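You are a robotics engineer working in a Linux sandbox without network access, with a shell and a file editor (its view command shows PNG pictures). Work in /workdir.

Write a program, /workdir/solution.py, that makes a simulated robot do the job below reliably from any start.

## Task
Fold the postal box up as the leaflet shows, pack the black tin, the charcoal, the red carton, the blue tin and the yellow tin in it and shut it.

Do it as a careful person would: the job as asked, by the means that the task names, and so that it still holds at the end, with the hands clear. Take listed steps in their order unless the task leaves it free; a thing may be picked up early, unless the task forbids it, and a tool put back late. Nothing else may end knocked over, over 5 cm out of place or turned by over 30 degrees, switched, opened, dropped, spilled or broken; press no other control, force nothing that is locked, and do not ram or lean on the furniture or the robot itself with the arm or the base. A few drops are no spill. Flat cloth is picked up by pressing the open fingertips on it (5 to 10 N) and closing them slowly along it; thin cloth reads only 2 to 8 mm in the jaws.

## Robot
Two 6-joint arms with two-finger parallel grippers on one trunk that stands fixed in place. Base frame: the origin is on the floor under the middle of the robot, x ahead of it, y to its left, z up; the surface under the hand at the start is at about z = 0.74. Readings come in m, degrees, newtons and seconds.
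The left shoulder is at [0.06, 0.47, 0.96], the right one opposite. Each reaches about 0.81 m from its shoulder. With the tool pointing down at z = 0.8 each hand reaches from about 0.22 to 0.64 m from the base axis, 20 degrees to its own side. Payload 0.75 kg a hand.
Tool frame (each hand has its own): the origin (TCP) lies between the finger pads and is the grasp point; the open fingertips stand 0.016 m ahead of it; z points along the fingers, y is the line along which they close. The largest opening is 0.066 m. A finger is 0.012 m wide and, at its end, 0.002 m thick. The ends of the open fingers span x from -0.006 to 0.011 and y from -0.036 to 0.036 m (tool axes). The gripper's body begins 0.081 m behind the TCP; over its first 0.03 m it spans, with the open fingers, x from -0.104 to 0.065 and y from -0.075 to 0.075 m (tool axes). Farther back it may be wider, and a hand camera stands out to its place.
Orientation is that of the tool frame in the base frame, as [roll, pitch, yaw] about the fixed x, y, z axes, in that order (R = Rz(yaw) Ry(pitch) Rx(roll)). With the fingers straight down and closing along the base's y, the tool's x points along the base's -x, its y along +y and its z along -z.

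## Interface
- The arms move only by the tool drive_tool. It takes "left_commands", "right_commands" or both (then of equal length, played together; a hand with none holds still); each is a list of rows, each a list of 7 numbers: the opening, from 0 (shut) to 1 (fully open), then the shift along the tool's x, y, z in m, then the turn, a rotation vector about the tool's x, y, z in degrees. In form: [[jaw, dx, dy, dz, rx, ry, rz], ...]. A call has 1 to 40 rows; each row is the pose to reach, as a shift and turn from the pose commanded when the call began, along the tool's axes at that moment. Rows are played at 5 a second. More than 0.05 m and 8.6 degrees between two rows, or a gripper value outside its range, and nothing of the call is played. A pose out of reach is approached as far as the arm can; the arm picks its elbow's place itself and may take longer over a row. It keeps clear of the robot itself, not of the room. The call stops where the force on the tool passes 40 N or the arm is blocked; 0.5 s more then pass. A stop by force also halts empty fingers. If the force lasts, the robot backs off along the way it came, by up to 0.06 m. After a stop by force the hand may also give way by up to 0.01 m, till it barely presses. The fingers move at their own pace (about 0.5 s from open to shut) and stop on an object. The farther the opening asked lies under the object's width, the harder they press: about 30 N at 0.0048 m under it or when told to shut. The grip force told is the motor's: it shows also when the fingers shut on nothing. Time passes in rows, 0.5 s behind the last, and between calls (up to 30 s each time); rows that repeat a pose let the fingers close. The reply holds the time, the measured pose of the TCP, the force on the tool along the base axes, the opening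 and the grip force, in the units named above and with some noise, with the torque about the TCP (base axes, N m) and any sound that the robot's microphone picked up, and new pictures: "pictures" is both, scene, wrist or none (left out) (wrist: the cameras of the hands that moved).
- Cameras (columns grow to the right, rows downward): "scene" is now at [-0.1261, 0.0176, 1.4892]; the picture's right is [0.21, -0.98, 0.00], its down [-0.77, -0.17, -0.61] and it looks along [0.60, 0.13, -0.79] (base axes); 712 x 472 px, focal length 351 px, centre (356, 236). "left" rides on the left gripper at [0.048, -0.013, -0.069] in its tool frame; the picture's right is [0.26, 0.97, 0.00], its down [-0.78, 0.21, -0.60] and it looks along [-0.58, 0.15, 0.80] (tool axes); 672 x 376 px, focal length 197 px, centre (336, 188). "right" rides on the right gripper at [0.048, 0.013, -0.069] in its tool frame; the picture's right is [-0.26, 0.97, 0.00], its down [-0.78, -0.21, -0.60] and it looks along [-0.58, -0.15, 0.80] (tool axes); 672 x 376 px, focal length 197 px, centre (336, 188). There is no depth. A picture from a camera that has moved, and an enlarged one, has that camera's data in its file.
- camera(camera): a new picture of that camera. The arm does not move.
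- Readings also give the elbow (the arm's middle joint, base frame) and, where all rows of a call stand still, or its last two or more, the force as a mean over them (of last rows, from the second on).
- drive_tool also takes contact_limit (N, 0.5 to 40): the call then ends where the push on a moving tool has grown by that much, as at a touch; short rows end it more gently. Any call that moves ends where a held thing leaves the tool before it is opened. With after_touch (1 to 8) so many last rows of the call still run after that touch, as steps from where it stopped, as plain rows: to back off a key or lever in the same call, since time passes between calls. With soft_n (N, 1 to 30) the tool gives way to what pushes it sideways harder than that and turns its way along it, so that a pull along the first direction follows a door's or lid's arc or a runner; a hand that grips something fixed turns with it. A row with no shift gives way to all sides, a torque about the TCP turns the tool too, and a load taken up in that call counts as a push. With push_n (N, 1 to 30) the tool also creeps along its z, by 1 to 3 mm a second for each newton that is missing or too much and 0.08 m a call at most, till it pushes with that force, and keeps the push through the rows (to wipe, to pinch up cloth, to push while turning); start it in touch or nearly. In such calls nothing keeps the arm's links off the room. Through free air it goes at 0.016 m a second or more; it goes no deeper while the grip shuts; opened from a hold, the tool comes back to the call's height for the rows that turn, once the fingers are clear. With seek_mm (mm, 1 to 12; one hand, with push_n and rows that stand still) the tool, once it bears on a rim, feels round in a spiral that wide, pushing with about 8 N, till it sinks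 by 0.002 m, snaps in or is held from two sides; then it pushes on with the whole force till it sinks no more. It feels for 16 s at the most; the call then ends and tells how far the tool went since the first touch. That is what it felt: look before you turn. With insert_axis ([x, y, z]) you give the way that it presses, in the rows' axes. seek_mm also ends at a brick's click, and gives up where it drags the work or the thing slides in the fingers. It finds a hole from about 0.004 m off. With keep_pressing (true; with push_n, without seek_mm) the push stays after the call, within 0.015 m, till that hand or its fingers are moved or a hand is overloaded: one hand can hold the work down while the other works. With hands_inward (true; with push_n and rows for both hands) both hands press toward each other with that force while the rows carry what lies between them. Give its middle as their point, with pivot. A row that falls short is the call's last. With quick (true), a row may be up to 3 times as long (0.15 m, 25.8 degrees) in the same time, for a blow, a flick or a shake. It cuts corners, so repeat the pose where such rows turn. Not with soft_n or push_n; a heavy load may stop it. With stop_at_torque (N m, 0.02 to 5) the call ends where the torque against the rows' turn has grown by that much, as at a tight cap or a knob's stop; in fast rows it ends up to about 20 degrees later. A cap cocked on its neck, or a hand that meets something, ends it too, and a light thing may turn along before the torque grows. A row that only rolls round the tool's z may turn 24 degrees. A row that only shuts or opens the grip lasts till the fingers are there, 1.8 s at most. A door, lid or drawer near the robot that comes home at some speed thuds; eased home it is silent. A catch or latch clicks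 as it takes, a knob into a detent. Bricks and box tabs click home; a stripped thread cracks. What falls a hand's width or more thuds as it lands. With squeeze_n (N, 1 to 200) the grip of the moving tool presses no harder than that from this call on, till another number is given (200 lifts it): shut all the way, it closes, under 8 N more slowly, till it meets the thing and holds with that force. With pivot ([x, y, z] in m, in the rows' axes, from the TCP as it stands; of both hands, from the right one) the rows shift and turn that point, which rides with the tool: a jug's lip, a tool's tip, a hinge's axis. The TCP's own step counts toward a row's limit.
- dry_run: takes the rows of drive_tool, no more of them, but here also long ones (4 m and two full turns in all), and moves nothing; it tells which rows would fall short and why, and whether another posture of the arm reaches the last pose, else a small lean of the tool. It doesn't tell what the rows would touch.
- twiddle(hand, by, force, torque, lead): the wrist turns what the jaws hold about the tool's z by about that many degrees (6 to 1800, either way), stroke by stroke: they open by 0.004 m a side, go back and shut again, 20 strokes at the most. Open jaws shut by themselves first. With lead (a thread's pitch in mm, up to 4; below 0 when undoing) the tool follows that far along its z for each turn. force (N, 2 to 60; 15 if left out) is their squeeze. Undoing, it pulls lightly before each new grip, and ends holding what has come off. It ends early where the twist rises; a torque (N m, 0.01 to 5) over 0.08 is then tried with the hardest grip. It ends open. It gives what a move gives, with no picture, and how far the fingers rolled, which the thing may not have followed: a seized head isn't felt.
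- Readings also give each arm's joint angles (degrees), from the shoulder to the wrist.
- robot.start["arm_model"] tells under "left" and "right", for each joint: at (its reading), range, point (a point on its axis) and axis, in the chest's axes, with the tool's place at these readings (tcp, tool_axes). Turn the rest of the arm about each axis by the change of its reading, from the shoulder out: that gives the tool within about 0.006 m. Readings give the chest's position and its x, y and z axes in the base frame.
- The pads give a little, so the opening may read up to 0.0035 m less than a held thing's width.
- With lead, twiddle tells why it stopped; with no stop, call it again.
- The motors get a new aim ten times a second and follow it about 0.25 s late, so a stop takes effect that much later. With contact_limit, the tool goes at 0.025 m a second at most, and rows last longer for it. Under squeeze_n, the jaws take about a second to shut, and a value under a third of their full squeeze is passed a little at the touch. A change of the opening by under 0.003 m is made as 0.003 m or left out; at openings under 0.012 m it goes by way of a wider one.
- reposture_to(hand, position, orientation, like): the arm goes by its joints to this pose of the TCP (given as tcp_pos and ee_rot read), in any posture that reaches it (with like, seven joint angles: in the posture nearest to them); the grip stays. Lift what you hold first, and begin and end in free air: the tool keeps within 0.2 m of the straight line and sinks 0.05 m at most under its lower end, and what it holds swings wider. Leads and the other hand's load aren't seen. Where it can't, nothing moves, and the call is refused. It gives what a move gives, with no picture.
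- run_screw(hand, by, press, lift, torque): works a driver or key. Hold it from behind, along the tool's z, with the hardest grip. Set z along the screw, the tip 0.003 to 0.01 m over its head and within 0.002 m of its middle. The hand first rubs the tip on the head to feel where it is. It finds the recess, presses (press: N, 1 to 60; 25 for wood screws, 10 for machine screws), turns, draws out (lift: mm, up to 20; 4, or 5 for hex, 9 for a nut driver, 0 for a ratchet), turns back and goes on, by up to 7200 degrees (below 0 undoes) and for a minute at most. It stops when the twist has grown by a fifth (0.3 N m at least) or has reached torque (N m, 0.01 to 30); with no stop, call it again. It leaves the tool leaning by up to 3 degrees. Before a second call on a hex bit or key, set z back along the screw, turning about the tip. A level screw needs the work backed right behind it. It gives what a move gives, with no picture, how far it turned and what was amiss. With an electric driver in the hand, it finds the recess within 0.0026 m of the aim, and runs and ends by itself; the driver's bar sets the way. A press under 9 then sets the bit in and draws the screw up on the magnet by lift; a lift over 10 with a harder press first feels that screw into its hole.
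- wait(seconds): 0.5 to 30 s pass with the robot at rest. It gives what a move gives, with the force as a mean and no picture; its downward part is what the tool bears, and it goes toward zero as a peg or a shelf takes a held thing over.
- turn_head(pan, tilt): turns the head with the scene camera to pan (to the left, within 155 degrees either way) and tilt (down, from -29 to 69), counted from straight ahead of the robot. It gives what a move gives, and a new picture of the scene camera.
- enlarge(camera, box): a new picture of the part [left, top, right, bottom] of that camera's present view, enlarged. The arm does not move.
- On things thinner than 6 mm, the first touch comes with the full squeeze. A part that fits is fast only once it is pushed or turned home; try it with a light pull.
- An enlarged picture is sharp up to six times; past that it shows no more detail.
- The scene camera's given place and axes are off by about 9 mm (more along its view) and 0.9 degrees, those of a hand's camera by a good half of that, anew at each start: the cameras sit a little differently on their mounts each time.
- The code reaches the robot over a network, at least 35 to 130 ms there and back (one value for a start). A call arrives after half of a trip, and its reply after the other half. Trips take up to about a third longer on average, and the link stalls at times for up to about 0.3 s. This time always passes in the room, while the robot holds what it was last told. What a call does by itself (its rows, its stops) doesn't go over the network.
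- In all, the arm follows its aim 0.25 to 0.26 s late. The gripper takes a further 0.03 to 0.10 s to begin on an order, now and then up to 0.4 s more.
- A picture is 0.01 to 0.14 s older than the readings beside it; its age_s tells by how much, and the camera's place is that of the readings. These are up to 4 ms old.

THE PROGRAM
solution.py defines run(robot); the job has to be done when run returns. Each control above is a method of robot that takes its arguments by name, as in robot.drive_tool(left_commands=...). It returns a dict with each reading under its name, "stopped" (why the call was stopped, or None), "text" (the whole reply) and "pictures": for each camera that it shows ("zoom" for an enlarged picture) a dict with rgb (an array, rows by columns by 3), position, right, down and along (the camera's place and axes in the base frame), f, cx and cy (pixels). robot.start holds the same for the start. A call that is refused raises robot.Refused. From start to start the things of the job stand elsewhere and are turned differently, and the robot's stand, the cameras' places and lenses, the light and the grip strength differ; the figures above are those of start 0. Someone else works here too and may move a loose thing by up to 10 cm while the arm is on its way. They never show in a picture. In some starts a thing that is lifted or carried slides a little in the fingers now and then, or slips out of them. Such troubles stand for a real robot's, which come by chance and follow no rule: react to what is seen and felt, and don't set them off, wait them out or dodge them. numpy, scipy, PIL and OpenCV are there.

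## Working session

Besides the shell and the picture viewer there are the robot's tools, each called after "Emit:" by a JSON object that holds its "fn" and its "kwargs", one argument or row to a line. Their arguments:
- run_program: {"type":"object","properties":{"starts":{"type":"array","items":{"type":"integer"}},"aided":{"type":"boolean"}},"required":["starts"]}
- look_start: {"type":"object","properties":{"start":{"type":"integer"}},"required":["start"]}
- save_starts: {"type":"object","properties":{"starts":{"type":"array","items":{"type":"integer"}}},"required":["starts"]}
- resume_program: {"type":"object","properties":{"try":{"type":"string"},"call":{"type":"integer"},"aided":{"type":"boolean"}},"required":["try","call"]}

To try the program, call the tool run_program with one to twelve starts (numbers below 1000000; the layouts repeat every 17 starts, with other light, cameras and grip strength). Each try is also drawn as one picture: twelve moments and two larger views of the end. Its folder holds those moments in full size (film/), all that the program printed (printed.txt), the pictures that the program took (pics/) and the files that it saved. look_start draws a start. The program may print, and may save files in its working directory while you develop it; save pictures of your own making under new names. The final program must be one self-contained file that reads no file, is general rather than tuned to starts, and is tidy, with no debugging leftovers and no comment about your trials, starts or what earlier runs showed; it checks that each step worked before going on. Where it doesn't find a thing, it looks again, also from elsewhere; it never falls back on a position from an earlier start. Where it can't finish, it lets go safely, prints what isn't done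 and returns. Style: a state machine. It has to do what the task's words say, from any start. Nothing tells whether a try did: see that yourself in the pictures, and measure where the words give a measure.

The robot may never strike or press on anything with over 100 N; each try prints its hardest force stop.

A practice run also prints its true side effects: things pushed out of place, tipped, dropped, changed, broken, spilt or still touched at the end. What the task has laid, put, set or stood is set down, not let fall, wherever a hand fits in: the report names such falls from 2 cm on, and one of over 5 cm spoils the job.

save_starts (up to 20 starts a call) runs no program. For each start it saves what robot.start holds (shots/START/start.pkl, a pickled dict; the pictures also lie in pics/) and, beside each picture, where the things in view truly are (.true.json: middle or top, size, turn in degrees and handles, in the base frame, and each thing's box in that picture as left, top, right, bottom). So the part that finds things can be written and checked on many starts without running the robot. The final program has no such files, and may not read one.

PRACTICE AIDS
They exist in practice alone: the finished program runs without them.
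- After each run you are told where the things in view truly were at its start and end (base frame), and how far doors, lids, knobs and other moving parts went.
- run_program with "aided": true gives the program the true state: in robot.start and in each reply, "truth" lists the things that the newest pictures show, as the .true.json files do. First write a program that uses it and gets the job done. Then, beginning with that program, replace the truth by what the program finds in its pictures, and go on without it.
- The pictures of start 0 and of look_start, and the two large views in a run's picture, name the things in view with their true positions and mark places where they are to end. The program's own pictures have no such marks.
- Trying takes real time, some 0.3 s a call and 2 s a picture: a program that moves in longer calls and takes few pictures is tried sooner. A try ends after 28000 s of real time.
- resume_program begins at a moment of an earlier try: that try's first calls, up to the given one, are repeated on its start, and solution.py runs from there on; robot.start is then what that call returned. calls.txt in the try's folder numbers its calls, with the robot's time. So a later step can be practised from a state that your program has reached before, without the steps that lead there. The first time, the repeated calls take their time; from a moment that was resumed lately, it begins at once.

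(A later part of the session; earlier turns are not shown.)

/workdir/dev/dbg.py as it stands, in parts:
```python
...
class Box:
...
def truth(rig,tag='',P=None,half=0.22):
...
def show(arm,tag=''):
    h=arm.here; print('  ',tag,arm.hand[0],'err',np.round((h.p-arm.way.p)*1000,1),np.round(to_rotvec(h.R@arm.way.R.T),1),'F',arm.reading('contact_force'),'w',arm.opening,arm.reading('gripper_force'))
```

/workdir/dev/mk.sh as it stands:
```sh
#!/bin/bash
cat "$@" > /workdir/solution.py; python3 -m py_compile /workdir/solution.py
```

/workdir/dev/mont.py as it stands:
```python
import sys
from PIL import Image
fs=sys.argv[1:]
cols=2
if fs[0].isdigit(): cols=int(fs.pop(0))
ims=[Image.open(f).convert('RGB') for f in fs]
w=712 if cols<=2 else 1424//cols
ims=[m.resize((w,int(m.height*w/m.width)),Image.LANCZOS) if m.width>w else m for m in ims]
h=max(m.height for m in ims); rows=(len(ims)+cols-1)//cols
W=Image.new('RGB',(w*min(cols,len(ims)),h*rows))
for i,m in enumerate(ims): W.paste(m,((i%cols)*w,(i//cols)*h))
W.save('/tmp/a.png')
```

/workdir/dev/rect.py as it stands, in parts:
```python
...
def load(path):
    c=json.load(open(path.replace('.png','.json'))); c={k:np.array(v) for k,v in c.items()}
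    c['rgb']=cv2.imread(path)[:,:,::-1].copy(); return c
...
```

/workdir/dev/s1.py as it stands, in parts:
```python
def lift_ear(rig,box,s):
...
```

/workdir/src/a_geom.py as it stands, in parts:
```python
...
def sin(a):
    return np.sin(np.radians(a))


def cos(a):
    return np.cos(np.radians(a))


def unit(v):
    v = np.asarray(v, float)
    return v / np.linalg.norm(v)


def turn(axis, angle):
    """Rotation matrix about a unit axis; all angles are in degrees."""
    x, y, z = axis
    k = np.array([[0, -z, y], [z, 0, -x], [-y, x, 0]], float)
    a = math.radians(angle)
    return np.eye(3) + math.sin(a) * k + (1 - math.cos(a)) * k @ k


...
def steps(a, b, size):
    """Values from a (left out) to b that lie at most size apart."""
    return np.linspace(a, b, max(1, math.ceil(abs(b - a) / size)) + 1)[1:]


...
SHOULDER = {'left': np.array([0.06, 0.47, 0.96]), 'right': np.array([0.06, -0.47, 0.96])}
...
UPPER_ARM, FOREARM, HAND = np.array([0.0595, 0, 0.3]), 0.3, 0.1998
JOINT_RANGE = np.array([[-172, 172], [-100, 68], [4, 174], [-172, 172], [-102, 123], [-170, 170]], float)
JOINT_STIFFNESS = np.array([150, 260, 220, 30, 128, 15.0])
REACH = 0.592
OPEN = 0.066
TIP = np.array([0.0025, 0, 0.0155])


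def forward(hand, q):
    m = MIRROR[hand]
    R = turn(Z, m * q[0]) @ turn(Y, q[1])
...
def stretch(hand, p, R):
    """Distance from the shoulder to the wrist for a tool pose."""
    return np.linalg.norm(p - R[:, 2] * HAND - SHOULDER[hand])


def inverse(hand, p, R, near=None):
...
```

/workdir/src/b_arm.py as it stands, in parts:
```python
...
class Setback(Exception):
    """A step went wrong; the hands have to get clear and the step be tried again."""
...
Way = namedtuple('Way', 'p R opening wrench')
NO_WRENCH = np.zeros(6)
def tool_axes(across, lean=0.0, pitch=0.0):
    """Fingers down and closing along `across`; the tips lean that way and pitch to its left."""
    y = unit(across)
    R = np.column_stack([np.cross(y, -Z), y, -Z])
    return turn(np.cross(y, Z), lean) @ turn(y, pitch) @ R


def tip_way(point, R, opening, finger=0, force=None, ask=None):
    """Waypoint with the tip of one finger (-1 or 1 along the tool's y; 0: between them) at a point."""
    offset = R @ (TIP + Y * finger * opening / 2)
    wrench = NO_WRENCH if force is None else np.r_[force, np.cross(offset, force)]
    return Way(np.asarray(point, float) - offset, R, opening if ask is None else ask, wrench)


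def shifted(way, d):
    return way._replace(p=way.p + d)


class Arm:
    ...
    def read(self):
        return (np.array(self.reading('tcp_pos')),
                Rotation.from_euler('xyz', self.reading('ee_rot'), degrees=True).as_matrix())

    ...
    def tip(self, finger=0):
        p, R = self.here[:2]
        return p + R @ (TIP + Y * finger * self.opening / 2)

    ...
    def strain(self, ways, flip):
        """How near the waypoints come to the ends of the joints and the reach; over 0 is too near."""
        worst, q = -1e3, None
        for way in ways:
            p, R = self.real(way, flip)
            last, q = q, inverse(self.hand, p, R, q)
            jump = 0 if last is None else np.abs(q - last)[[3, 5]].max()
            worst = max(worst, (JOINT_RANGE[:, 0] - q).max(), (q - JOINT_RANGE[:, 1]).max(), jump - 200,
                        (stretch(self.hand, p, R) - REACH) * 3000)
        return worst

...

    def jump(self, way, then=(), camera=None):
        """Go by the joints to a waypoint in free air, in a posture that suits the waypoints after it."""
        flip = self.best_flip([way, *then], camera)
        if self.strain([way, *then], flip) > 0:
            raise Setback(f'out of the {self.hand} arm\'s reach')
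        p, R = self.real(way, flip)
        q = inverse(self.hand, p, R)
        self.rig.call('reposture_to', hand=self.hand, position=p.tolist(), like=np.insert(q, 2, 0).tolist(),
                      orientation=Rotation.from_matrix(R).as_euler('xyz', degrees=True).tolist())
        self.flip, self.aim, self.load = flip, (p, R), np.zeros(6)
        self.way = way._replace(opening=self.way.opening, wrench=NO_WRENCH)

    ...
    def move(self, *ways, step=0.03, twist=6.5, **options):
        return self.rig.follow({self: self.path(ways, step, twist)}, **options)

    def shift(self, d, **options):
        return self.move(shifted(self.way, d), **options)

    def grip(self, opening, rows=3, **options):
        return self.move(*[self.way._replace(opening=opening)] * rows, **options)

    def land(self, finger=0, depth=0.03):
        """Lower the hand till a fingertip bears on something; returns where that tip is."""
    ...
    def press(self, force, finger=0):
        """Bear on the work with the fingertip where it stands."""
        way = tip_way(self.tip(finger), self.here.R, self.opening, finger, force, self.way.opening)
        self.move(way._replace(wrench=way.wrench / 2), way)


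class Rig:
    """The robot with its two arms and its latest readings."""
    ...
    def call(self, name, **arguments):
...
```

Emit:
{"fn": "resume_program", "kwargs": {
  "try": "028_start2",
  "call": 29,
  "aided": true
}}

```text
start 2: the program ran to its end; ended at 83 s after 29 calls; force stops 0; side effects: none; picture: runs/029_start2/film.png
truly, at the start (base frame, m): postal box middle [0.443, -0.089, 0.741], turned -180.0 degrees; black tin middle [0.576, 0.196, 0.758], turned -84.0 degrees; postal box inside top [0.443, -0.091, 0.743], turned -180.0 degrees; charcoal middle [0.501, 0.197, 0.758], turned -91.0 degrees; red carton middle [0.436, 0.198, 0.757], turned -98.0 degrees; blue tin middle [0.371, 0.235, 0.758], turned -91.0 degrees; yellow tin middle [0.34, 0.165, 0.758], turned -91.0 degrees; picture ledge middle [0.505, 0.322, 0.748], turned 0.0 degrees; order board middle [0.456, 0.198, 0.744], turned -91.0 degrees; top rail middle [0.35, 0.4, 0.746], turned -90.0 degrees; easel upright middle [0.506, 0.413, 0.749], turned -90.0 degrees; easel foot middle [0.5, 0.47, 0.766], turned -90.0 degrees; postal box right side middle [0.323, -0.09, 0.741], turned to 0.0 degrees (shut 90.0, open 0.0); postal box right front ear middle [0.322, 0.017, 0.741], turned to -0.0 degrees (shut 90.0, open 0.0); postal box inner wall middle [0.442, 0.071, 0.741], turned to 0.0 degrees (shut 90.0, open 0.0); postal box right back ear middle [0.324, -0.195, 0.741], turned to 0.0 degrees (shut 90.0, open 0.0)
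truly, at the end (base frame, m): postal box middle [0.39, -0.102, 0.741], turned -178.0 degrees; black tin middle [0.576, 0.196, 0.758], turned -84.0 degrees; postal box inside top [0.39, -0.104, 0.743], turned -178.0 degrees; charcoal middle [0.501, 0.197, 0.758], turned -91.0 degrees; red carton middle [0.436, 0.198, 0.757], turned -98.0 degrees; blue tin middle [0.371, 0.235, 0.758], turned -91.0 degrees; yellow tin middle [0.34, 0.165, 0.758], turned -91.0 degrees; postal box right side middle [0.29, -0.105, 0.765], turned to 82.7 degrees (shut 90.0, open 0.0); postal box right back ear middle [0.294, -0.21, 0.765], turned to -1.1 degrees (shut 90.0, open 0.0); postal box right front ear middle [0.286, 0.002, 0.765], turned to -0.9 degrees (shut 90.0, open 0.0); postal box back wall middle [0.394, -0.208, 0.742], turned to 0.1 degrees (shut 90.0, open 0.0); postal box front wall middle [0.386, 0.004, 0.742], turned to 0.4 degrees (shut 90.0, open 0.0); postal box wall top middle [0.385, 0.031, 0.742], turned to 0.7 degrees (shut 90.0, open 0.0); postal box right lid wing middle [0.287, -0.315, 0.742], turned to 0.2 degrees (shut 90.0, open 0.0); top rail middle [0.35, 0.4, 0.746], turned -90.0 degrees; postal box inner wall middle [0.385, 0.058, 0.742], turned to -0.0 degrees (shut 90.0, open 0.0)
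truly, parts that move: postal box right side turns from 90 (shut) to 0 (open) degrees: 0 at the start, 0 to 140.8 on the way, 82.7 at the end; postal box right front ear turns from 90 (shut) to 0 (open) degrees: -0 at the start, -9.9 to -0 on the way, -0.9 at the end; postal box inner wall turns from 90 (shut) to 0 (open) degrees: 0 at the start, 0 to 0 on the way, -0 at the end; postal box right back ear turns from 90 (shut) to 0 (open) degrees: 0 at the start, -11.9 to 53.5 on the way, -1.1 at the end; postal box right lid wing turns from 90 (shut) to 0 (open) degrees: 0 at the start, 0 to 0.3 on the way, 0.2 at the end; postal box lid turns from 90 (shut) to 0 (open) degrees: 0 at the start, -0.1 to 0 on the way, -0.1 at the end; postal box lid flap turns from 90 (shut) to 0 (open) degrees: 0 at the start, 0 to 0 on the way, -0 at the end; postal box back wall turns from 90 (shut) to 0 (open) degrees: -0 at the start, -8.1 to 0.2 on the way, 0.1 at the end
 t=47.1 box [0.452, -0.082, 0.742] 179.0 tilt 0, RBE=24.8, Rside=28.0
   closed r err [-9.4  4.   9.9] [ 0.3  0.1 -0.1] F [-16.3, -11.9, 28.0] w 0.0252 31.5
closed t=59.3 box [0.466, -0.073, 0.741] -179.0 tilt 0, Rside=47.1
   pinched r err [ 8.3  2.9 15. ] [ 1.3 -1.7 -0.1] F [-1.6, -6.2, 15.1] w 0.0099 32.5
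pinched t=62.8 box [0.471, -0.071, 0.741] -179.0 tilt 0, Rside=61.6
slid t=64.5 box [0.408, -0.1, 0.741] -177.0 tilt 0, Rside=68.6
   105 r err [12.4  8.9 19.8] [ 2.9 -2.4 -0.1] F [1.2, -4.5, 21.1] w 0.0065 20.9
105 t=66.4 box [0.403, -0.101, 0.741] -177.0 tilt 0, Rside=85.8
   120 r err [12.6  7.7 20.1] [ 2.3 -2.1 -0.4] F [0.4, -4.1, 20.3] w 0.0031 32.9
120 t=68.3 box [0.392, -0.104, 0.744] -177.0 tilt 2, Rside=110.3, back=-8.1, front=1.8, Lside=0.8
   132 r err [ 6.   4.5 11.7] [ 1.7 -0.7 -0.4] F [-2.5, -3.8, 15.3] w 0.0018 33.1
132 t=70.0 box [0.377, -0.107, 0.741] -177.0 tilt 0, Rside=132.1, RBE=0.2, RFE=-1.4, back=0.0, front=0.8
   141 r err [5.5 4.  9.8] [ 1.4 -0.8 -0.3] F [-4.3, -4.9, 13.0] w 0.0021 33.6
141 t=71.5 box [0.376, -0.108, 0.741] -177.0 tilt 0, Rside=139.0, RBE=-3.8, RFE=-4.4
    r err [5.6 3.8 9. ] [ 1.4 -0.5 -0.4] F [-2.7, -2.8, 12.2] w 0.0018 32.7
held t=78.2 box [0.375, -0.108, 0.741] -177.0 tilt 0, Rside=140.8, RBE=-11.9, RFE=-9.9
released t=83.3 box [0.39, -0.102, 0.741] -178.0 tilt 0, Rside=82.7, RBE=-1.1, RFE=-0.9
```

```bash
cd /workdir && ls runs/029_start2/pics; python3 dev/mont.py 3 $(ls runs/029_start2/pics/*zoom.png | tail -9)
```

```text
037_scene.json
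037_scene.png
038_zoom.json
038_zoom.png
048_zoom.json
048_zoom.png
051_zoom.json
051_zoom.png
054_zoom.json
054_zoom.png
056_zoom.json
056_zoom.png
058_zoom.json
058_zoom.png
061_zoom.json
061_zoom.png
063_zoom.json
063_zoom.png
066_zoom.json
066_zoom.png
071_zoom.json
071_zoom.png
```

View /tmp/a.png

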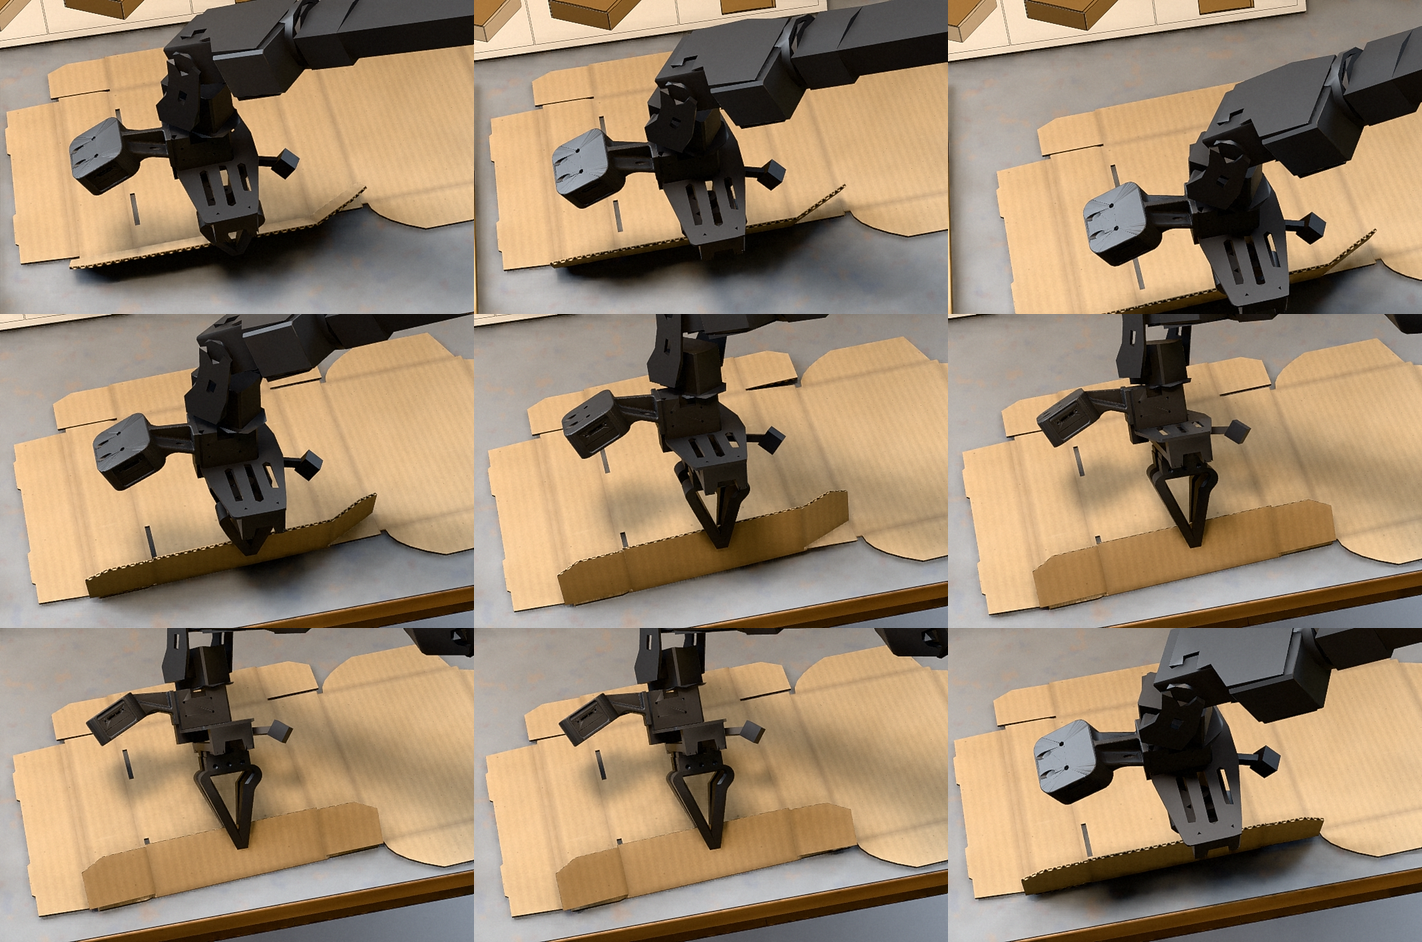

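```bash
cd /workdir
cat > dev/s2.py <<'E'
def wrench_side(rig,box,s,z0):
    arm=rig.right; n=-s*box.x; box.c[2]=z0; ax=np.cross(Z,n)
    hinge=box(s*0.0965,0.105,0.0015)
    def at(P,lean0,a,ask=0.01):
        Q=turn(ax,a-lean0); return tip_way(hinge+Q@(P-hinge),tool_axes(n,-a),0.043,0,None,ask)
    P1=box(s*0.1195,0.105,0.006); P2=box(s*0.111,0.105,0.009)
    arm.jump(shifted(at(P1,0,0,OPEN),Z*0.07),[at(P1,0,0),at(P1,0,56)])
    arm.move(at(P1,0,0,OPEN),step=0.02); arm.grip(0.01,6); show(arm,'ear gripped')
    arm.move(*[at(P1,0,a) for a in steps(0,57,4)],*[at(P1,0,57)]*20); show(arm,'wrench'); truth(rig,'wrench')
    arm.move(*[at(P1,0,a) for a in steps(57,30,6)]); arm.grip(0.058); arm.move(at(P2,5,5,0.058),twist=5); truth(rig,'between'); arm.grip(0.01,6); show(arm,'ear gripped'); truth(rig,'gripped')
    arm.move(*[at(P2,5,a) for a in steps(5,56,4)],*[at(P2,5,56)]*20); show(arm,'wrench'); truth(rig,'wrench')
    arm.move(*[at(P2,5,a) for a in steps(56,22,6)]); arm.grip(0.058); arm.shift(-arm.way.R[:,2]*0.07)
def fold_side(rig,box,s,z0,goal):
    arm=rig.right; n=-s*box.x; box.c[2]=z0; root=box(s*0.0965,0.0,0.0015)
    def at(a,ask=0.0,r=0.024,root=root,n=n):
        Q=turn(np.cross(Z,n),a-90); return tip_way(root+Q@(Z*r),Q@tool_axes(n),0.0,0,None,ask)
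    first=tip_way(root-n*0.016+Z*0.018,tool_axes(n,15),0.055)
    top=shifted(first,-first.R[:,2]*0.05)
    end=lambda a,ask=0.0: at(a,ask,root=goal(s*0.0965,0,z0-0.74+0.0015),n=-s*goal.x)
    arm.jump(top,[first,at(90),end(90),end(143)]); arm.move(top,first,step=0.02); truth(rig,'around')
    arm.move(*[Way(first.p+(at(75).p-first.p)*t,first.R,0.055*(1-t),NO_WRENCH) for t in steps(0,1,0.12)]); arm.grip(0,4); show(arm,'pinched'); truth(rig,'pinched')
    arm.move(at(90),end(90),step=0.015,twist=4); truth(rig,'slid')
    arm.move(*[end(b) for b in steps(90,144,2.5)]); show(arm); truth(rig,'over')
    rig.call('wait',seconds=7); show(arm); truth(rig,'held')
    arm.move(*[end(b) for b in steps(144,86,6)]); arm.grip(0.02); arm.shift(Z*0.07); truth(rig,'released')
def run(robot):
    rig=Rig(robot); z0=0.7397; goal=Box([0.41,-0.10],180)
    for s in (1,-1):
        if s<0: z0=lift_ear(rig,truth(rig),s)
        wrench_side(rig,truth(rig),s,z0)
        fold_side(rig,truth(rig),s,z0,goal)
E
sed -i '/^def wrench_side/,$d' dev/s1.py
dev/mk.sh src/a_geom.py src/b_arm.py dev/dbg.py dev/s1.py dev/s2.py
```

```text
(no output)
```

Emit:
{"fn": "resume_program", "kwargs": {
  "try": "028_start2",
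  "call": 20,
  "aided": true
}}

```text
start 2: the program crashed; ended at 63 s after 19 calls; force stops 0; side effects: none; picture: runs/030_start2/film.png
truly, at the start (base frame, m): postal box middle [0.443, -0.089, 0.741], turned -180.0 degrees; black tin middle [0.576, 0.196, 0.758], turned -84.0 degrees; postal box inside top [0.443, -0.091, 0.743], turned -180.0 degrees; charcoal middle [0.501, 0.197, 0.758], turned -91.0 degrees; red carton middle [0.436, 0.198, 0.757], turned -98.0 degrees; blue tin middle [0.371, 0.235, 0.758], turned -91.0 degrees; yellow tin middle [0.34, 0.165, 0.758], turned -91.0 degrees; picture ledge middle [0.505, 0.322, 0.748], turned 0.0 degrees; order board middle [0.456, 0.198, 0.744], turned -91.0 degrees; top rail middle [0.35, 0.4, 0.746], turned -90.0 degrees; easel upright middle [0.506, 0.413, 0.749], turned -90.0 degrees; easel foot middle [0.5, 0.47, 0.766], turned -90.0 degrees; postal box right side middle [0.323, -0.09, 0.741], turned to 0.0 degrees (shut 90.0, open 0.0); postal box right front ear middle [0.322, 0.017, 0.741], turned to -0.0 degrees (shut 90.0, open 0.0); postal box inner wall middle [0.442, 0.071, 0.741], turned to 0.0 degrees (shut 90.0, open 0.0); postal box right back ear middle [0.324, -0.195, 0.741], turned to 0.0 degrees (shut 90.0, open 0.0)
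truly, at the end (base frame, m): postal box middle [0.456, -0.083, 0.741], turned 178.0 degrees; black tin middle [0.576, 0.196, 0.758], turned -84.0 degrees; postal box inside top [0.456, -0.085, 0.743], turned 178.0 degrees; charcoal middle [0.501, 0.197, 0.758], turned -91.0 degrees; red carton middle [0.436, 0.198, 0.757], turned -98.0 degrees; blue tin middle [0.371, 0.235, 0.758], turned -91.0 degrees; yellow tin middle [0.34, 0.165, 0.758], turned -91.0 degrees; postal box right back ear middle [0.347, -0.182, 0.766], turned to 25.1 degrees (shut 90.0, open 0.0); postal box back wall middle [0.453, -0.189, 0.742], turned to 0.0 degrees (shut 90.0, open 0.0); postal box right side middle [0.343, -0.08, 0.758], turned to 44.1 degrees (shut 90.0, open 0.0); postal box right lid wing middle [0.339, -0.289, 0.742], turned to 0.2 degrees (shut 90.0, open 0.0); postal box lid middle [0.449, -0.289, 0.742], turned to -0.0 degrees (shut 90.0, open 0.0); top rail middle [0.35, 0.4, 0.746], turned -90.0 degrees; postal box left back ear middle [0.573, -0.193, 0.742], turned to 0.3 degrees (shut 90.0, open 0.0); postal box lid flap middle [0.446, -0.385, 0.741], turned to 0.0 degrees (shut 90.0, open 0.0); postal box right front ear middle [0.346, 0.028, 0.758], turned to 0.0 degrees (shut 90.0, open 0.0)
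truly, parts that move: postal box right side turns from 90 (shut) to 0 (open) degrees: 0 at the start, 0 to 80.4 on the way, 44.1 at the end; postal box right front ear turns from 90 (shut) to 0 (open) degrees: -0 at the start, -0 to -0 on the way, 0 at the end; postal box inner wall turns from 90 (shut) to 0 (open) degrees: 0 at the start, 0 to 0 on the way, 0 at the end; postal box right back ear turns from 90 (shut) to 0 (open) degrees: 0 at the start, 0 to 53.5 on the way, 25.1 at the end; postal box right lid wing turns from 90 (shut) to 0 (open) degrees: 0 at the start, 0 to 0.2 on the way, 0.2 at the end; postal box lid turns from 90 (shut) to 0 (open) degrees: 0 at the start, -0.1 to 3.1 on the way, -0 at the end; postal box lid flap turns from 90 (shut) to 0 (open) degrees: 0 at the start, 0 to 0 on the way, 0 at the end; postal box back wall turns from 90 (shut) to 0 (open) degrees: -0 at the start, -4.1 to 0.1 on the way, 0 at the end
 t=30.3 box [0.446, -0.082, 0.742] -180.0 tilt 0, RBE=27.0
   ear gripped r err [-0.4 -0.8 -0.4] [-0.1  0.3 -0.3] F [0.1, -2.0, 6.5] w 0.0413 33.3
   wrench r err [-0.8  1.  -0.2] [0.8 0.  0.3] F [-8.6, -4.2, 3.3] w 0.0413 33.0
wrench t=44.5 box [0.449, -0.081, 0.743] 180.0 tilt 1, RBE=26.1, Rside=56.9
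between t=49.0 box [0.455, -0.082, 0.742] 180.0 tilt 0, RBE=25.3, Rside=30.1
   ear gripped r err [0.2 0.2 0.1] [-0.1 -0.   0.1] F [5.6, 4.1, 0.2] w 0.0377 32.7
gripped t=51.1 box [0.451, -0.082, 0.742] 179.0 tilt 0, Rside=29.2
   wrench r err [-0.1  1.8  0.6] [1.  0.1 0.6] F [-3.3, -1.5, 5.5] w 0.0377 32.3
wrench t=58.4 box [0.452, -0.082, 0.743] 178.0 tilt 1, back=-4.1, Rside=80.4, lid=3.1
 t=62.7 box [0.456, -0.083, 0.741] 178.0 tilt 0, back=0.0, Rside=44.1, lid=-0.0
Traceback (most recent call last):
  File "solution.py", line 405, in run
    fold_side(rig,truth(rig),s,z0,goal)
    ~~~~~~~~~^^^^^^^^^^^^^^^^^^^^^^^^^^
  File "solution.py", line 394, in fold_side
    arm.jump(top,[first,at(90),end(90),end(143)]); arm.move(top,first,step=0.02); truth(rig,'around')
    ~~~~~~~~^^^^^^^^^^^^^^^^^^^^^^^^^^^^^^^^^^^^^
  File "solution.py", line 212, in jump
    raise Setback(f'out of the {self.hand} arm\'s reach')
<run_path>.Setback: out of the right arm's reach
```

```bash
cd /workdir && cat > dev/off.py <<'E'
exec(open('/workdir/src/a_geom.py').read()); exec(open('/workdir/src/b_arm.py').read())
np.set_printoptions(precision=3, suppress=True, linewidth=200)
def chk(hand,way):
    for f in (np.eye(3),turn(Z,180)):
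        R=way.R@f; p=way.p+way.R@TIP-R@TIP
        print(hand,'stretch %.3f'%stretch(hand,p,R),inverse(hand,p,R).round(0),'cam side',(-R[:,0]).round(1))
E
python3 - <<'E'
exec(open('/workdir/dev/off.py').read())
n=X
for root,a in (([0.3595,-0.083,0.7412],75),([0.3595,-0.083,0.7412],90),([0.3135,-0.1,0.7412],90),([0.3135,-0.1,0.7412],143),([0.3135,-0.14,0.7412],143)):
    Q=turn(np.cross(Z,n),a-90); chk('right',tip_way(np.array(root)+Q@(Z*0.024),Q@tool_axes(n),0))
E
```

```text
right stretch 0.452 [ 58.  36.  95. -19.  43. 161.] cam side [-0. -1. -0.]
right stretch 0.456 [ 59.  37.  93. -19.  44. -18.] cam side [-0.  1. -0.]
right stretch 0.488 [ 52.  40.  84.   0.  56. 142.] cam side [-0. -1. -0.]
right stretch 0.492 [ 52.  41.  83.   0.  56. -38.] cam side [-0.  1. -0.]
right stretch 0.447 [ 55.  34.  96.   0.  50. 145.] cam side [-0. -1. -0.]
right stretch 0.451 [ 56.  35.  95.   0.  50. -34.] cam side [-0.  1. -0.]
right stretch 0.582 [ 40.  70.  44.  32. 109. 128.] cam side [-0. -1. -0.]
right stretch 0.585 [ 40.  71.  41.  33. 109. -51.] cam side [-0.  1.  0.]
right stretch 0.557 [ 36.  64.  57.  29. 104. 122.] cam side [-0. -1. -0.]
right stretch 0.560 [ 37.  64.  56.  30. 104. -58.] cam side [-0.  1.  0.]
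```

```bash
cd /workdir && python3 -c "
import pickle;s=pickle.load(open('shots/2/start.pkl','rb'))
for j in s['arm_model']['right']['joints'] if isinstance(s['arm_model']['right'],dict) and 'joints' in s['arm_model']['right'] else []: print(j['range'])
print(list(s['arm_model']['right'].keys()) if isinstance(s['arm_model']['right'],dict) else type(s['arm_model']['right']))"
cat >> dev/s2.py <<'E'
def run(robot):
    rig=Rig(robot); z0=0.7397
    fold_side(rig,truth(rig),1,z0,Box([0.39,-0.10],180))
    z0=lift_ear(rig,truth(rig),-1)
    wrench_side(rig,truth(rig),-1,z0)
    fold_side(rig,truth(rig),-1,z0,Box([0.40,-0.075],180))
E
dev/mk.sh src/a_geom.py src/b_arm.py dev/dbg.py dev/s1.py dev/s2.py; tail -3 runs/030_start2/calls.txt
```

```text
['at', 'range', 'point', 'axis', 'slides', 'tcp', 'tool_axes']
37 61.5 s drive_tool
38 62.7 s drive_tool
39 62.8 s enlarge
```

Emit:
{"fn": "resume_program", "kwargs": {
  "try": "030_start2",
  "call": 38,
  "aided": true
}}

```text
start 2: the program crashed; ended at 91 s after 19 calls; force stops 0; side effects: none; picture: runs/031_start2/film.png
truly, at the start (base frame, m): postal box middle [0.443, -0.089, 0.741], turned -180.0 degrees; black tin middle [0.576, 0.196, 0.758], turned -84.0 degrees; postal box inside top [0.443, -0.091, 0.743], turned -180.0 degrees; charcoal middle [0.501, 0.197, 0.758], turned -91.0 degrees; red carton middle [0.436, 0.198, 0.757], turned -98.0 degrees; blue tin middle [0.371, 0.235, 0.758], turned -91.0 degrees; yellow tin middle [0.34, 0.165, 0.758], turned -91.0 degrees; picture ledge middle [0.505, 0.322, 0.748], turned 0.0 degrees; order board middle [0.456, 0.198, 0.744], turned -91.0 degrees; top rail middle [0.35, 0.4, 0.746], turned -90.0 degrees; easel upright middle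 [0.506, 0.413, 0.749], turned -90.0 degrees; easel foot middle [0.5, 0.47, 0.766], turned -90.0 degrees; postal box right side middle [0.323, -0.09, 0.741], turned to 0.0 degrees (shut 90.0, open 0.0); postal box right front ear middle [0.322, 0.017, 0.741], turned to -0.0 degrees (shut 90.0, open 0.0); postal box inner wall middle [0.442, 0.071, 0.741], turned to 0.0 degrees (shut 90.0, open 0.0); postal box right back ear middle [0.324, -0.195, 0.741], turned to 0.0 degrees (shut 90.0, open 0.0)
truly, at the end (base frame, m): postal box middle [0.394, -0.09, 0.741], turned -177.0 degrees; black tin middle [0.576, 0.196, 0.758], turned -84.0 degrees; postal box inside top [0.394, -0.091, 0.743], turned -177.0 degrees; charcoal middle [0.501, 0.197, 0.758], turned -91.0 degrees; red carton middle [0.436, 0.198, 0.757], turned -98.0 degrees; blue tin middle [0.371, 0.235, 0.758], turned -91.0 degrees; yellow tin middle [0.34, 0.165, 0.758], turned -91.0 degrees; postal box right side middle [0.294, -0.095, 0.765], turned to 82.0 degrees (shut 90.0, open 0.0); postal box right back ear middle [0.301, -0.2, 0.765], turned to 2.8 degrees (shut 90.0, open 0.0); postal box right front ear middle [0.288, 0.012, 0.765], turned to -0.9 degrees (shut 90.0, open 0.0); postal box back wall middle [0.4, -0.195, 0.742], turned to 0.0 degrees (shut 90.0, open 0.0); postal box front wall middle [0.389, 0.016, 0.742], turned to 0.4 degrees (shut 90.0, open 0.0); postal box wall top middle [0.387, 0.043, 0.742], turned to 0.7 degrees (shut 90.0, open 0.0); top rail middle [0.35, 0.4, 0.746], turned -90.0 degrees; postal box inner wall middle [0.386, 0.07, 0.742], turned to 0.0 degrees (shut 90.0, open 0.0); postal box right lid wing middle [0.295, -0.305, 0.742], turned to 0.2 degrees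 (shut 90.0, open 0.0)
truly, parts that move: postal box right side turns from 90 (shut) to 0 (open) degrees: 0 at the start, 0 to 139.2 on the way, 82 at the end; postal box right front ear turns from 90 (shut) to 0 (open) degrees: -0 at the start, -6.7 to -0 on the way, -0.9 at the end; postal box inner wall turns from 90 (shut) to 0 (open) degrees: 0 at the start, 0 to 0 on the way, 0 at the end; postal box right back ear turns from 90 (shut) to 0 (open) degrees: 0 at the start, -7.3 to 27 on the way, 2.8 at the end; postal box right lid wing turns from 90 (shut) to 0 (open) degrees: 0.1 at the start, 0.1 to 0.2 on the way, 0.2 at the end; postal box back wall turns from 90 (shut) to 0 (open) degrees: 0 at the start, -4.1 to 0.1 on the way, 0 at the end; postal box lid turns from 90 (shut) to 0 (open) degrees: -0 at the start, -0 to 3.1 on the way, -0 at the end; postal box front wall turns from 90 (shut) to 0 (open) degrees: -0 at the start, -0 to 0.5 on the way, 0.4 at the end
 t=62.7 box [0.456, -0.083, 0.741] 178.0 tilt 0, RBE=25.1, Rside=44.1
around t=66.7 box [0.456, -0.083, 0.741] 178.0 tilt 0
   pinched r err [2.3 0.6 3.4] [ 0.4 -0.4 -0.6] F [-5.6, -6.6, 11.0] w 0.0057 25.0
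pinched t=70.6 box [0.478, -0.082, 0.741] 178.0 tilt 0, Rside=55.6
slid t=73.1 box [0.411, -0.088, 0.741] -177.0 tilt 0, Rside=73.7
    r err [1.8 1.2 6.5] [ 0.8 -0.5 -0.2] F [-9.4, -9.1, 10.9] w 0.0031 16.2
over t=78.2 box [0.389, -0.092, 0.741] -176.0 tilt 0, Rside=137.1, RBE=-1.4, RFE=-2.6
    r err [2.5 1.4 5.5] [ 0.8 -0.4 -0.3] F [-3.6, -4.0, 7.4] w 0.0029 14.5
held t=85.8 box [0.389, -0.093, 0.741] -176.0 tilt 0, Rside=139.2, RBE=-7.3, RFE=-6.7
released t=91.0 box [0.394, -0.09, 0.741] -177.0 tilt 0, Rside=82.0, RBE=2.8, RFE=-0.9
 t=91.0 box [0.394, -0.09, 0.741] -177.0 tilt 0
Traceback (most recent call last):
  File "solution.py", line 409, in run
    z0=lift_ear(rig,truth(rig),-1)
  File "solution.py", line 358, in lift_ear
    arm.jump(ways[0],ways[1:]);
    ~~~~~~~~^^^^^^^^^^^^^^^^^^
  File "solution.py", line 212, in jump
    raise Setback(f'out of the {self.hand} arm\'s reach')
<run_path>.Setback: out of the right arm's reach
```

```bash
cd /workdir && python3 -c "
import pickle;s=pickle.load(open('shots/2/start.pkl','rb'))
print(s['arm_model']['right']['range'])"
```

```text
[[-175.0, 175.0], [-104.0, 70.0], [0.0, 0.0], [2.0, 178.0], [-175.0, 175.0], [-105.0, 126.0], [-175.0, 175.0]]
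```

```bash
cd /workdir && python3 - <<'E'
import re
s=open('src/b_arm.py').read()
s=s.replace('''    def jump(self, way, then=(), camera=None):''','''    def can(self, ways):
        return min(self.strain(ways, flip) for flip in (np.eye(3), turn(Z, 180))) <= 0

    def first_that_fits(self, ways_for, options):
        """The first of the options whose waypoints lie within the arm's reach."""
        for option in options:
            if self.can(ways_for(option)):
                return option
        raise Setback(f'out of the {self.hand} arm\\'s reach')

    def jump(self, way, then=(), camera=None):''')
open('src/b_arm.py','w').write(s)
E
cat > dev/s1.py <<'E'
def lift_ear(rig,box,s):
    arm=rig.right; n=-box.y; end=box(s*0.119,0.1324); A=end+n*0.061
    def ways(pitch): return [tip_way(A+Z*0.06,tool_axes(n,-7,pitch),OPEN,1),tip_way(A,tool_axes(n,-47,pitch),OPEN,1),tip_way(A,tool_axes(n,10,pitch),OPEN,1)]
    pitch=arm.first_that_fits(ways,(0,-8,-14,-20,-26)); print('pitch',pitch)
    R=lambda lean: tool_axes(n,lean,pitch)
    arm.jump(ways(pitch)[0],ways(pitch)[1:],camera=-box.x)
    arm.move(tip_way(A+n*0.03+Z*0.03,R(9),OPEN,1),tip_way(end+n*0.03+Z*0.012,R(9),OPEN,-1))
    zb=arm.land(-1)[2]-0.003
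    arm.move(tip_way(end+n*0.03+Z*0.015,R(9),OPEN,-1),tip_way(A+Z*0.018,R(-6),OPEN,1),tip_way(A+Z*0.011,R(-6),OPEN,1))
    A=arm.land(1); level=math.degrees(math.asin((A[2]-zb-0.0006)/OPEN)); print('zb',zb,'A',A,'level',level)
    pin=lambda lean,w,ask,f=22: tip_way(A,R(lean),w,1,-f*Z,ask)
    arm.move(pin(-4,OPEN,OPEN,8),pin(-2,OPEN,OPEN,14),pin(0,OPEN,OPEN,20),pin(level,OPEN,OPEN),pin(level,OPEN,OPEN))
    print('B',arm.tip(-1)-zb*Z)
    arm.move(*[pin(level,w,0.03) for w in (0.064,0.062,0.061,0.061,0.061,0.061)],squeeze_n=14); show(arm,'closed')
    a=arm.opening-0.0544
    def raised(e):
        u,v=a+0.0544*cos(e),0.0544*sin(e); return pin(level-math.degrees(math.atan2(v,u)),math.hypot(u,v),0.03,18)
    arm.move(*[raised(e) for e in steps(0,52,4)],*[raised(52)]*15); show(arm,'up'); truth(rig,'ear up')
    arm.move(*[raised(e) for e in steps(52,34,5)])
    arm.move(raised(34)._replace(opening=OPEN,wrench=NO_WRENCH),squeeze_n=200)
    arm.shift(Z*0.06)
    return zb-0.0045*abs(sin(pitch))
def wrench_side(rig,box,s,z0):
    arm=rig.right; n=-s*box.x; box.c[2]=z0; ax=np.cross(Z,n)
    hinge=box(s*0.0965,0.105,0.0015)
    def at(P,lean0,a,ask=0.01):
        Q=turn(ax,a-lean0); return tip_way(hinge+Q@(P-hinge),tool_axes(n,-a),0.043,0,None,ask)
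    P1=box(s*0.1195,0.105,0.006); P2=box(s*0.111,0.105,0.009)
    arm.jump(shifted(at(P1,0,0,OPEN),Z*0.07),[at(P1,0,0),at(P1,0,56)])
    arm.move(at(P1,0,0,OPEN),step=0.02); arm.grip(0.01,6); show(arm,'ear gripped')
    arm.move(*[at(P1,0,a) for a in steps(0,57,4)],*[at(P1,0,57)]*20); truth(rig,'wrench')
    arm.move(*[at(P1,0,a) for a in steps(57,30,6)]); arm.grip(0.058); arm.move(at(P2,5,5,0.058),twist=5); arm.grip(0.01,6); show(arm,'ear gripped')
    arm.move(*[at(P2,5,a) for a in steps(5,56,4)],*[at(P2,5,56)]*20); truth(rig,'wrench')
    arm.move(*[at(P2,5,a) for a in steps(56,22,6)]); arm.grip(0.058); arm.shift(-arm.way.R[:,2]*0.07)
def fold_side(rig,box,s,z0,goal,goal2=None):
    arm=rig.right; box.c[2]=goal.c[2]=z0; yb=0.045; goal2=goal2 or goal; goal2.c[2]=z0
    def at(box,a,ask=0.0,r=0.014):
        n=-s*box.x; Q=turn(np.cross(Z,n),a-90); return tip_way(box(s*0.0965,yb,0.0015)+Q@(Z*r),Q@tool_axes(n),0.0,0,None,ask)
    n=-s*box.x; root=box(s*0.0965,yb,0)
    first=tip_way(root-n*0.015+Z*0.0095,tool_axes(n,15),0.045)
    top=tip_way(root-n*0.028+Z*0.06,tool_axes(n,15),0.045)
    arm.jump(top,[first,at(box,90),at(goal,90),at(goal,143),at(goal2,90)]); arm.move(top,first,step=0.02)
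    arm.move(tip_way(root-n*0.012+Z*0.008,first.R,0.024),tip_way(root-n*0.012+Z*0.008,first.R,0.024)); arm.move(at(box,75,0.0),at(box,75,0.0),at(box,75,0.0)); arm.grip(0,4); show(arm,'pinched'); truth(rig,'pinched')
    arm.move(at(box,90),at(goal,90),step=0.015,twist=4); truth(rig,'slid')
    arm.move(*[at(goal,b) for b in steps(90,143,2.5)]); show(arm); truth(rig,'over')
    rig.call('wait',seconds=7); show(arm); truth(rig,'held')
    arm.move(*[at(goal,b) for b in steps(143,86,6)]); arm.move(at(goal2,86),step=0.015,twist=4); arm.grip(0.02); arm.shift(Z*0.07); truth(rig,'released')
E
cat > dev/s2.py <<'E'
def run(robot):
    rig=Rig(robot); z0=0.7397
    fold_side(rig,truth(rig),1,z0,Box([0.385,-0.115],180))
    z0=lift_ear(rig,truth(rig),-1)
    wrench_side(rig,truth(rig),-1,z0)
    fold_side(rig,truth(rig),-1,z0,Box([0.385,-0.115],180))
E
dev/mk.sh src/a_geom.py src/b_arm.py dev/dbg.py dev/s1.py dev/s2.py
python3 - <<'E'
exec(open('/workdir/dev/off.py').read())
print(tool_axes(Y,0,-20)[:,2])
E
```

```text
[ 0.342  0.    -0.94 ]
```

```bash
cd /workdir && sed -i 's/camera=-box.x/camera=box.x/' dev/s1.py && dev/mk.sh src/a_geom.py src/b_arm.py dev/dbg.py dev/s1.py dev/s2.py
```

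```text
(no output)
```

Emit:
{"fn": "resume_program", "kwargs": {
  "try": "030_start2",
  "call": 38,
  "aided": true
}}

```text
start 2: the program crashed; ended at 113 s after 32 calls; force stops 0; side effects: none; picture: runs/032_start2/film.png
truly, at the start (base frame, m): postal box middle [0.443, -0.089, 0.741], turned -180.0 degrees; black tin middle [0.576, 0.196, 0.758], turned -84.0 degrees; postal box inside top [0.443, -0.091, 0.743], turned -180.0 degrees; charcoal middle [0.501, 0.197, 0.758], turned -91.0 degrees; red carton middle [0.436, 0.198, 0.757], turned -98.0 degrees; blue tin middle [0.371, 0.235, 0.758], turned -91.0 degrees; yellow tin middle [0.34, 0.165, 0.758], turned -91.0 degrees; picture ledge middle [0.505, 0.322, 0.748], turned 0.0 degrees; order board middle [0.456, 0.198, 0.744], turned -91.0 degrees; top rail middle [0.35, 0.4, 0.746], turned -90.0 degrees; easel upright middle [0.506, 0.413, 0.749], turned -90.0 degrees; easel foot middle [0.5, 0.47, 0.766], turned -90.0 degrees; postal box right side middle [0.323, -0.09, 0.741], turned to 0.0 degrees (shut 90.0, open 0.0); postal box right front ear middle [0.322, 0.017, 0.741], turned to -0.0 degrees (shut 90.0, open 0.0); postal box inner wall middle [0.442, 0.071, 0.741], turned to 0.0 degrees (shut 90.0, open 0.0); postal box right back ear middle [0.324, -0.195, 0.741], turned to 0.0 degrees (shut 90.0, open 0.0)
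truly, at the end (base frame, m): postal box middle [0.382, -0.115, 0.742], turned -177.0 degrees; black tin middle [0.576, 0.196, 0.758], turned -84.0 degrees; postal box inside top [0.382, -0.117, 0.743], turned -177.0 degrees; charcoal middle [0.501, 0.197, 0.758], turned -91.0 degrees; red carton middle [0.436, 0.198, 0.757], turned -98.0 degrees; blue tin middle [0.371, 0.235, 0.758], turned -91.0 degrees; yellow tin middle [0.34, 0.165, 0.758], turned -91.0 degrees; postal box left back ear middle [0.507, -0.212, 0.752], turned to 23.6 degrees (shut 90.0, open 0.0); postal box left side middle [0.502, -0.11, 0.741], turned to -0.0 degrees (shut 90.0, open 0.0); postal box back wall middle [0.387, -0.221, 0.742], turned to 0.0 degrees (shut 90.0, open 0.0); postal box left lid wing middle [0.502, -0.319, 0.742], turned to 0.9 degrees (shut 90.0, open 0.0); postal box lid middle [0.392, -0.321, 0.742], turned to -0.0 degrees (shut 90.0, open 0.0); postal box left front ear middle [0.497, -0.002, 0.742], turned to 1.2 degrees (shut 90.0, open 0.0); top rail middle [0.35, 0.4, 0.746], turned -90.0 degrees; postal box right back ear middle [0.288, -0.225, 0.765], turned to 0.4 degrees (shut 90.0, open 0.0); postal box front wall middle [0.377, -0.01, 0.742], turned to 0.5 degrees (shut 90.0, open 0.0)
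truly, parts that move: postal box right side turns from 90 (shut) to 0 (open) degrees: 0 at the start, 0 to 140.3 on the way, 82.6 at the end; postal box right front ear turns from 90 (shut) to 0 (open) degrees: -0 at the start, -8.7 to -0 on the way, -1 at the end; postal box inner wall turns from 90 (shut) to 0 (open) degrees: 0 at the start, 0 to 0 on the way, 0 at the end; postal box right back ear turns from 90 (shut) to 0 (open) degrees: 0 at the start, -10.4 to 25.1 on the way, 0.4 at the end; postal box back wall turns from 90 (shut) to 0 (open) degrees: 0 at the start, -1.6 to 0.6 on the way, 0 at the end; postal box right lid wing turns from 90 (shut) to 0 (open) degrees: 0.2 at the start, 0.2 to 0.2 on the way, 0.2 at the end; postal box lid turns from 90 (shut) to 0 (open) degrees: -0 at the start, -0.5 to 0.4 on the way, -0 at the end; postal box left back ear turns from 90 (shut) to 0 (open) degrees: 0.3 at the start, -0 to 49.4 on the way, 23.6 at the end
 t=62.7 box [0.456, -0.083, 0.741] 178.0 tilt 0, RBE=25.1, Rside=44.1
   pinched r err [0.8 0.7 0.4] [ 0.2 -0.1 -0. ] F [4.2, 6.3, -4.4] w 0.0018 32.5
pinched t=70.4 box [0.459, -0.077, 0.743] -179.0 tilt 1, Rside=73.2
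slid t=73.1 box [0.388, -0.109, 0.744] -177.0 tilt 1, Rside=88.7
    r err [-0.1  0.5  0.4] [ 0.3 -0.3  0.3] F [-9.4, -6.5, 5.2] w 0.0021 32.6
over t=78.2 box [0.386, -0.11, 0.744] -176.0 tilt 1, Rside=138.2, RBE=-2.2, RFE=-3.6, Lside=1.5
    r err [ 0.8  0.3 -0.1] [ 0.4 -0.1  0.2] F [-6.2, -3.6, 4.4] w 0.0021 33.7
held t=85.9 box [0.387, -0.11, 0.744] -176.0 tilt 1, Rside=140.3, RBE=-10.4, RFE=-8.7
released t=91.8 box [0.386, -0.111, 0.742] -177.0 tilt 0, Rside=82.6, RBE=0.3, RFE=-1.0, front=0.9
 t=91.8 box [0.386, -0.111, 0.742] -177.0 tilt 0
pitch -14
zb 0.7421425117042602 A [ 0.5109 -0.1745  0.7457] level 2.6068896391841823
B [ 0.5114 -0.2434  0.0016]
   closed r err [-3.5 -3.2  0.2] [-0.3  0.7 -0.3] F [-5.9, -5.4, 25.3] w 0.0577 12.8
   up r err [-5.  -5.6 -8.2] [ 0.7  2.3 -1.6] F [-7.8, -12.5, 20.4] w 0.052 11.5
ear up t=111.2 box [0.383, -0.114, 0.742] -177.0 tilt 0, LBE=49.4, Lside=-0.1, Llid wing=0.9, LFE=1.2
   TEXT stopped in row 3 (right hand): the held thing left the tool; the commanded pose is now the measured one
Traceback (most recent call last):
  File "solution.py", line 413, in run
    z0=lift_ear(rig,truth(rig),-1)
  File "solution.py", line 381, in lift_ear
    arm.move(*[raised(e) for e in steps(52,34,5)])
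    ~~~~~~~~^^^^^^^^^^^^^^^^^^^^^^^^^^^^^^^^^^^^^^
  File "solution.py", line 262, in move
    return self.rig.follow({self: self.path(ways, step, twist)}, **options)
           ~~~~~~~~~~~~~~~^^^^^^^^^^^^^^^^^^^^^^^^^^^^^^^^^^^^^^^^^^^^^^^^^
  File "solution.py", line 331, in follow
    raise Setback(reply['stopped'] or 'a hand fell short of its path')
<run_path>.Setback: stopped in row 3 (right hand): the held thing left the tool; the commanded pose is now the measured one
```

```bash
cd /workdir && python3 - <<'E'
s=open('src/a_geom.py').read()
s=s.replace('''TIP = np.array([0.0025, 0, 0.0155])
''','''TIP = np.array([0.0025, 0, 0.0155])
HAND_CORNERS = np.array([(x, y, z) for x, w in ((-0.104, 0.025), (0.0, 0.075), (0.065, 0.015))
                         for y in (-w, w) for z in (-0.081, -0.111)])
PLATE_EDGE, PLATE_TOP, TABLE = 0.186, 0.853, 0.74
''')
s=s.replace("[-100, 68]","[-100, 68.5]")
open('src/a_geom.py','w').write(s)
s=open('src/b_arm.py').read()
s=s.replace('''            worst = max(worst, (JOINT_RANGE[:, 0] - q).max(), (q - JOINT_RANGE[:, 1]).max(), jump - 200,
                        (stretch(self.hand, p, R) - REACH) * 3000)''','''            x, _, z = (p + HAND_CORNERS @ R.T).T
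            crowding = max(np.minimum(PLATE_EDGE - x, PLATE_TOP - z).max(), TABLE + 0.004 - z.min())
            worst = max(worst, (JOINT_RANGE[:, 0] - q).max(), (q - JOINT_RANGE[:, 1]).max(), jump - 200,
                        (stretch(self.hand, p, R) - REACH) * 3000, crowding * 3000)''')
s=s.replace("How near the waypoints come to the ends of the joints and the reach; over 0 is too near.","How near the waypoints come to the arm's limits, the robot's plate and the table; over 0 is too near.")
open('src/b_arm.py','w').write(s)
s=open('dev/s1.py').read()
s=s.replace('''    arm.move(*[raised(e) for e in steps(52,34,5)])
    arm.move(raised(34)._replace(opening=OPEN,wrench=NO_WRENCH),squeeze_n=200)
    arm.shift(Z*0.06)
''','''    free=raised(52)._replace(opening=OPEN,wrench=NO_WRENCH)
    arm.move(raised(52)._replace(opening=OPEN),raised(52)._replace(opening=OPEN),free,shifted(free,Z*0.008-0.02*free.R[:,2]),shifted(free,Z*0.03-0.05*free.R[:,2]),squeeze_n=200)
''')
open('dev/s1.py','w').write(s)
E
cat > dev/s3.py <<'E'
def outward(hand,p): return unit((p-SHOULDER[hand])*[1,1,0])
def anchor(arm,p,force,camera,least=20):
    n=outward(arm.hand,p)
    ways=lambda lean: [tip_way(p+Z*h,tool_axes(n,lean),0) for h in (0.07,0.0)]
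    lean=arm.first_that_fits(lambda a: [shifted(w,n*0.015) for w in ways(a)],range(least,50,5)); top,low=ways(lean); print('anchor lean',lean)
    arm.jump(top,[low],camera); arm.grip(0.0,2); arm.move(top,shifted(low,Z*0.009),step=0.02); z=arm.land()[2]; arm.press(-force*Z); show(arm,'anchored'); return z
def unanchor(arm):
    arm.move(arm.way._replace(wrench=NO_WRENCH)); arm.shift(Z*0.08)
def fold_ear(rig,box,s,t,z0):
    arm=rig.right; box.c[2]=z0; up=turn(np.cross(Z,-s*box.x),-5)@Z
    hinge=box(s*0.0965,t*0.078,0.0015)+up*0.026; sign=s*t
    def at(e,tilt,ask=0.0):
        Q=turn(up,sign*e); lean=turn(np.cross(outward('right',hinge),Z),tilt)
        return tip_way(hinge+Q@(t*box.y*0.03),lean@Q@tool_axes(-s*box.x,0),0,0,None,ask)
    tilt=arm.first_that_fits(lambda a:[shifted(at(0,a),Z*0.05)]+[at(e,a) for e in range(0,131,26)],range(0,21,3)); print('tilt',tilt)
    top=shifted(at(0,tilt,0.04),Z*0.05)
    arm.jump(top,[at(e,tilt) for e in range(0,131,26)],camera=t*box.y*0-box.y); arm.move(top,at(0,tilt,0.04),step=0.02); arm.grip(0,4)
    arm.move(*[at(e,tilt) for e in steps(0,132,6)],*[at(132,tilt)]*18); show(arm,'twisted'); truth(rig,'twisted')
    arm.move(*[at(e,tilt) for e in steps(132,80,6)]); arm.grip(0.025); arm.shift(Z*0.06); truth(rig,'ear done')
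def ears(rig,z0):
    box=truth(rig); anchor(rig.left,box(0.065,-0.163,0.003),10,-box.x)
    for s,t in ((1,1),(-1,1),(-1,-1)): fold_ear(rig,truth(rig),s,t,z0)
    rig.right.shift(-Y*0.1+Z*0.03); unanchor(rig.left)
    box=truth(rig); anchor(rig.left,box(-0.065,-0.163,0.003),10,box.x)
    fold_ear(rig,truth(rig),1,-1,z0); unanchor(rig.left)
E
cat > dev/s2.py <<'E'
def run(robot):
    rig=Rig(robot); z0=0.7397
    z0=lift_ear(rig,truth(rig),-1)
    wrench_side(rig,truth(rig),-1,z0)
    fold_side(rig,truth(rig),-1,z0,Box([0.37,-0.115],180))
    ears(rig,z0)
E
dev/mk.sh src/a_geom.py src/b_arm.py dev/dbg.py dev/s1.py dev/s3.py dev/s2.py; grep -n "91.8" runs/032_start2/calls.txt
```

```text
56:56 91.8 s drive_tool
```

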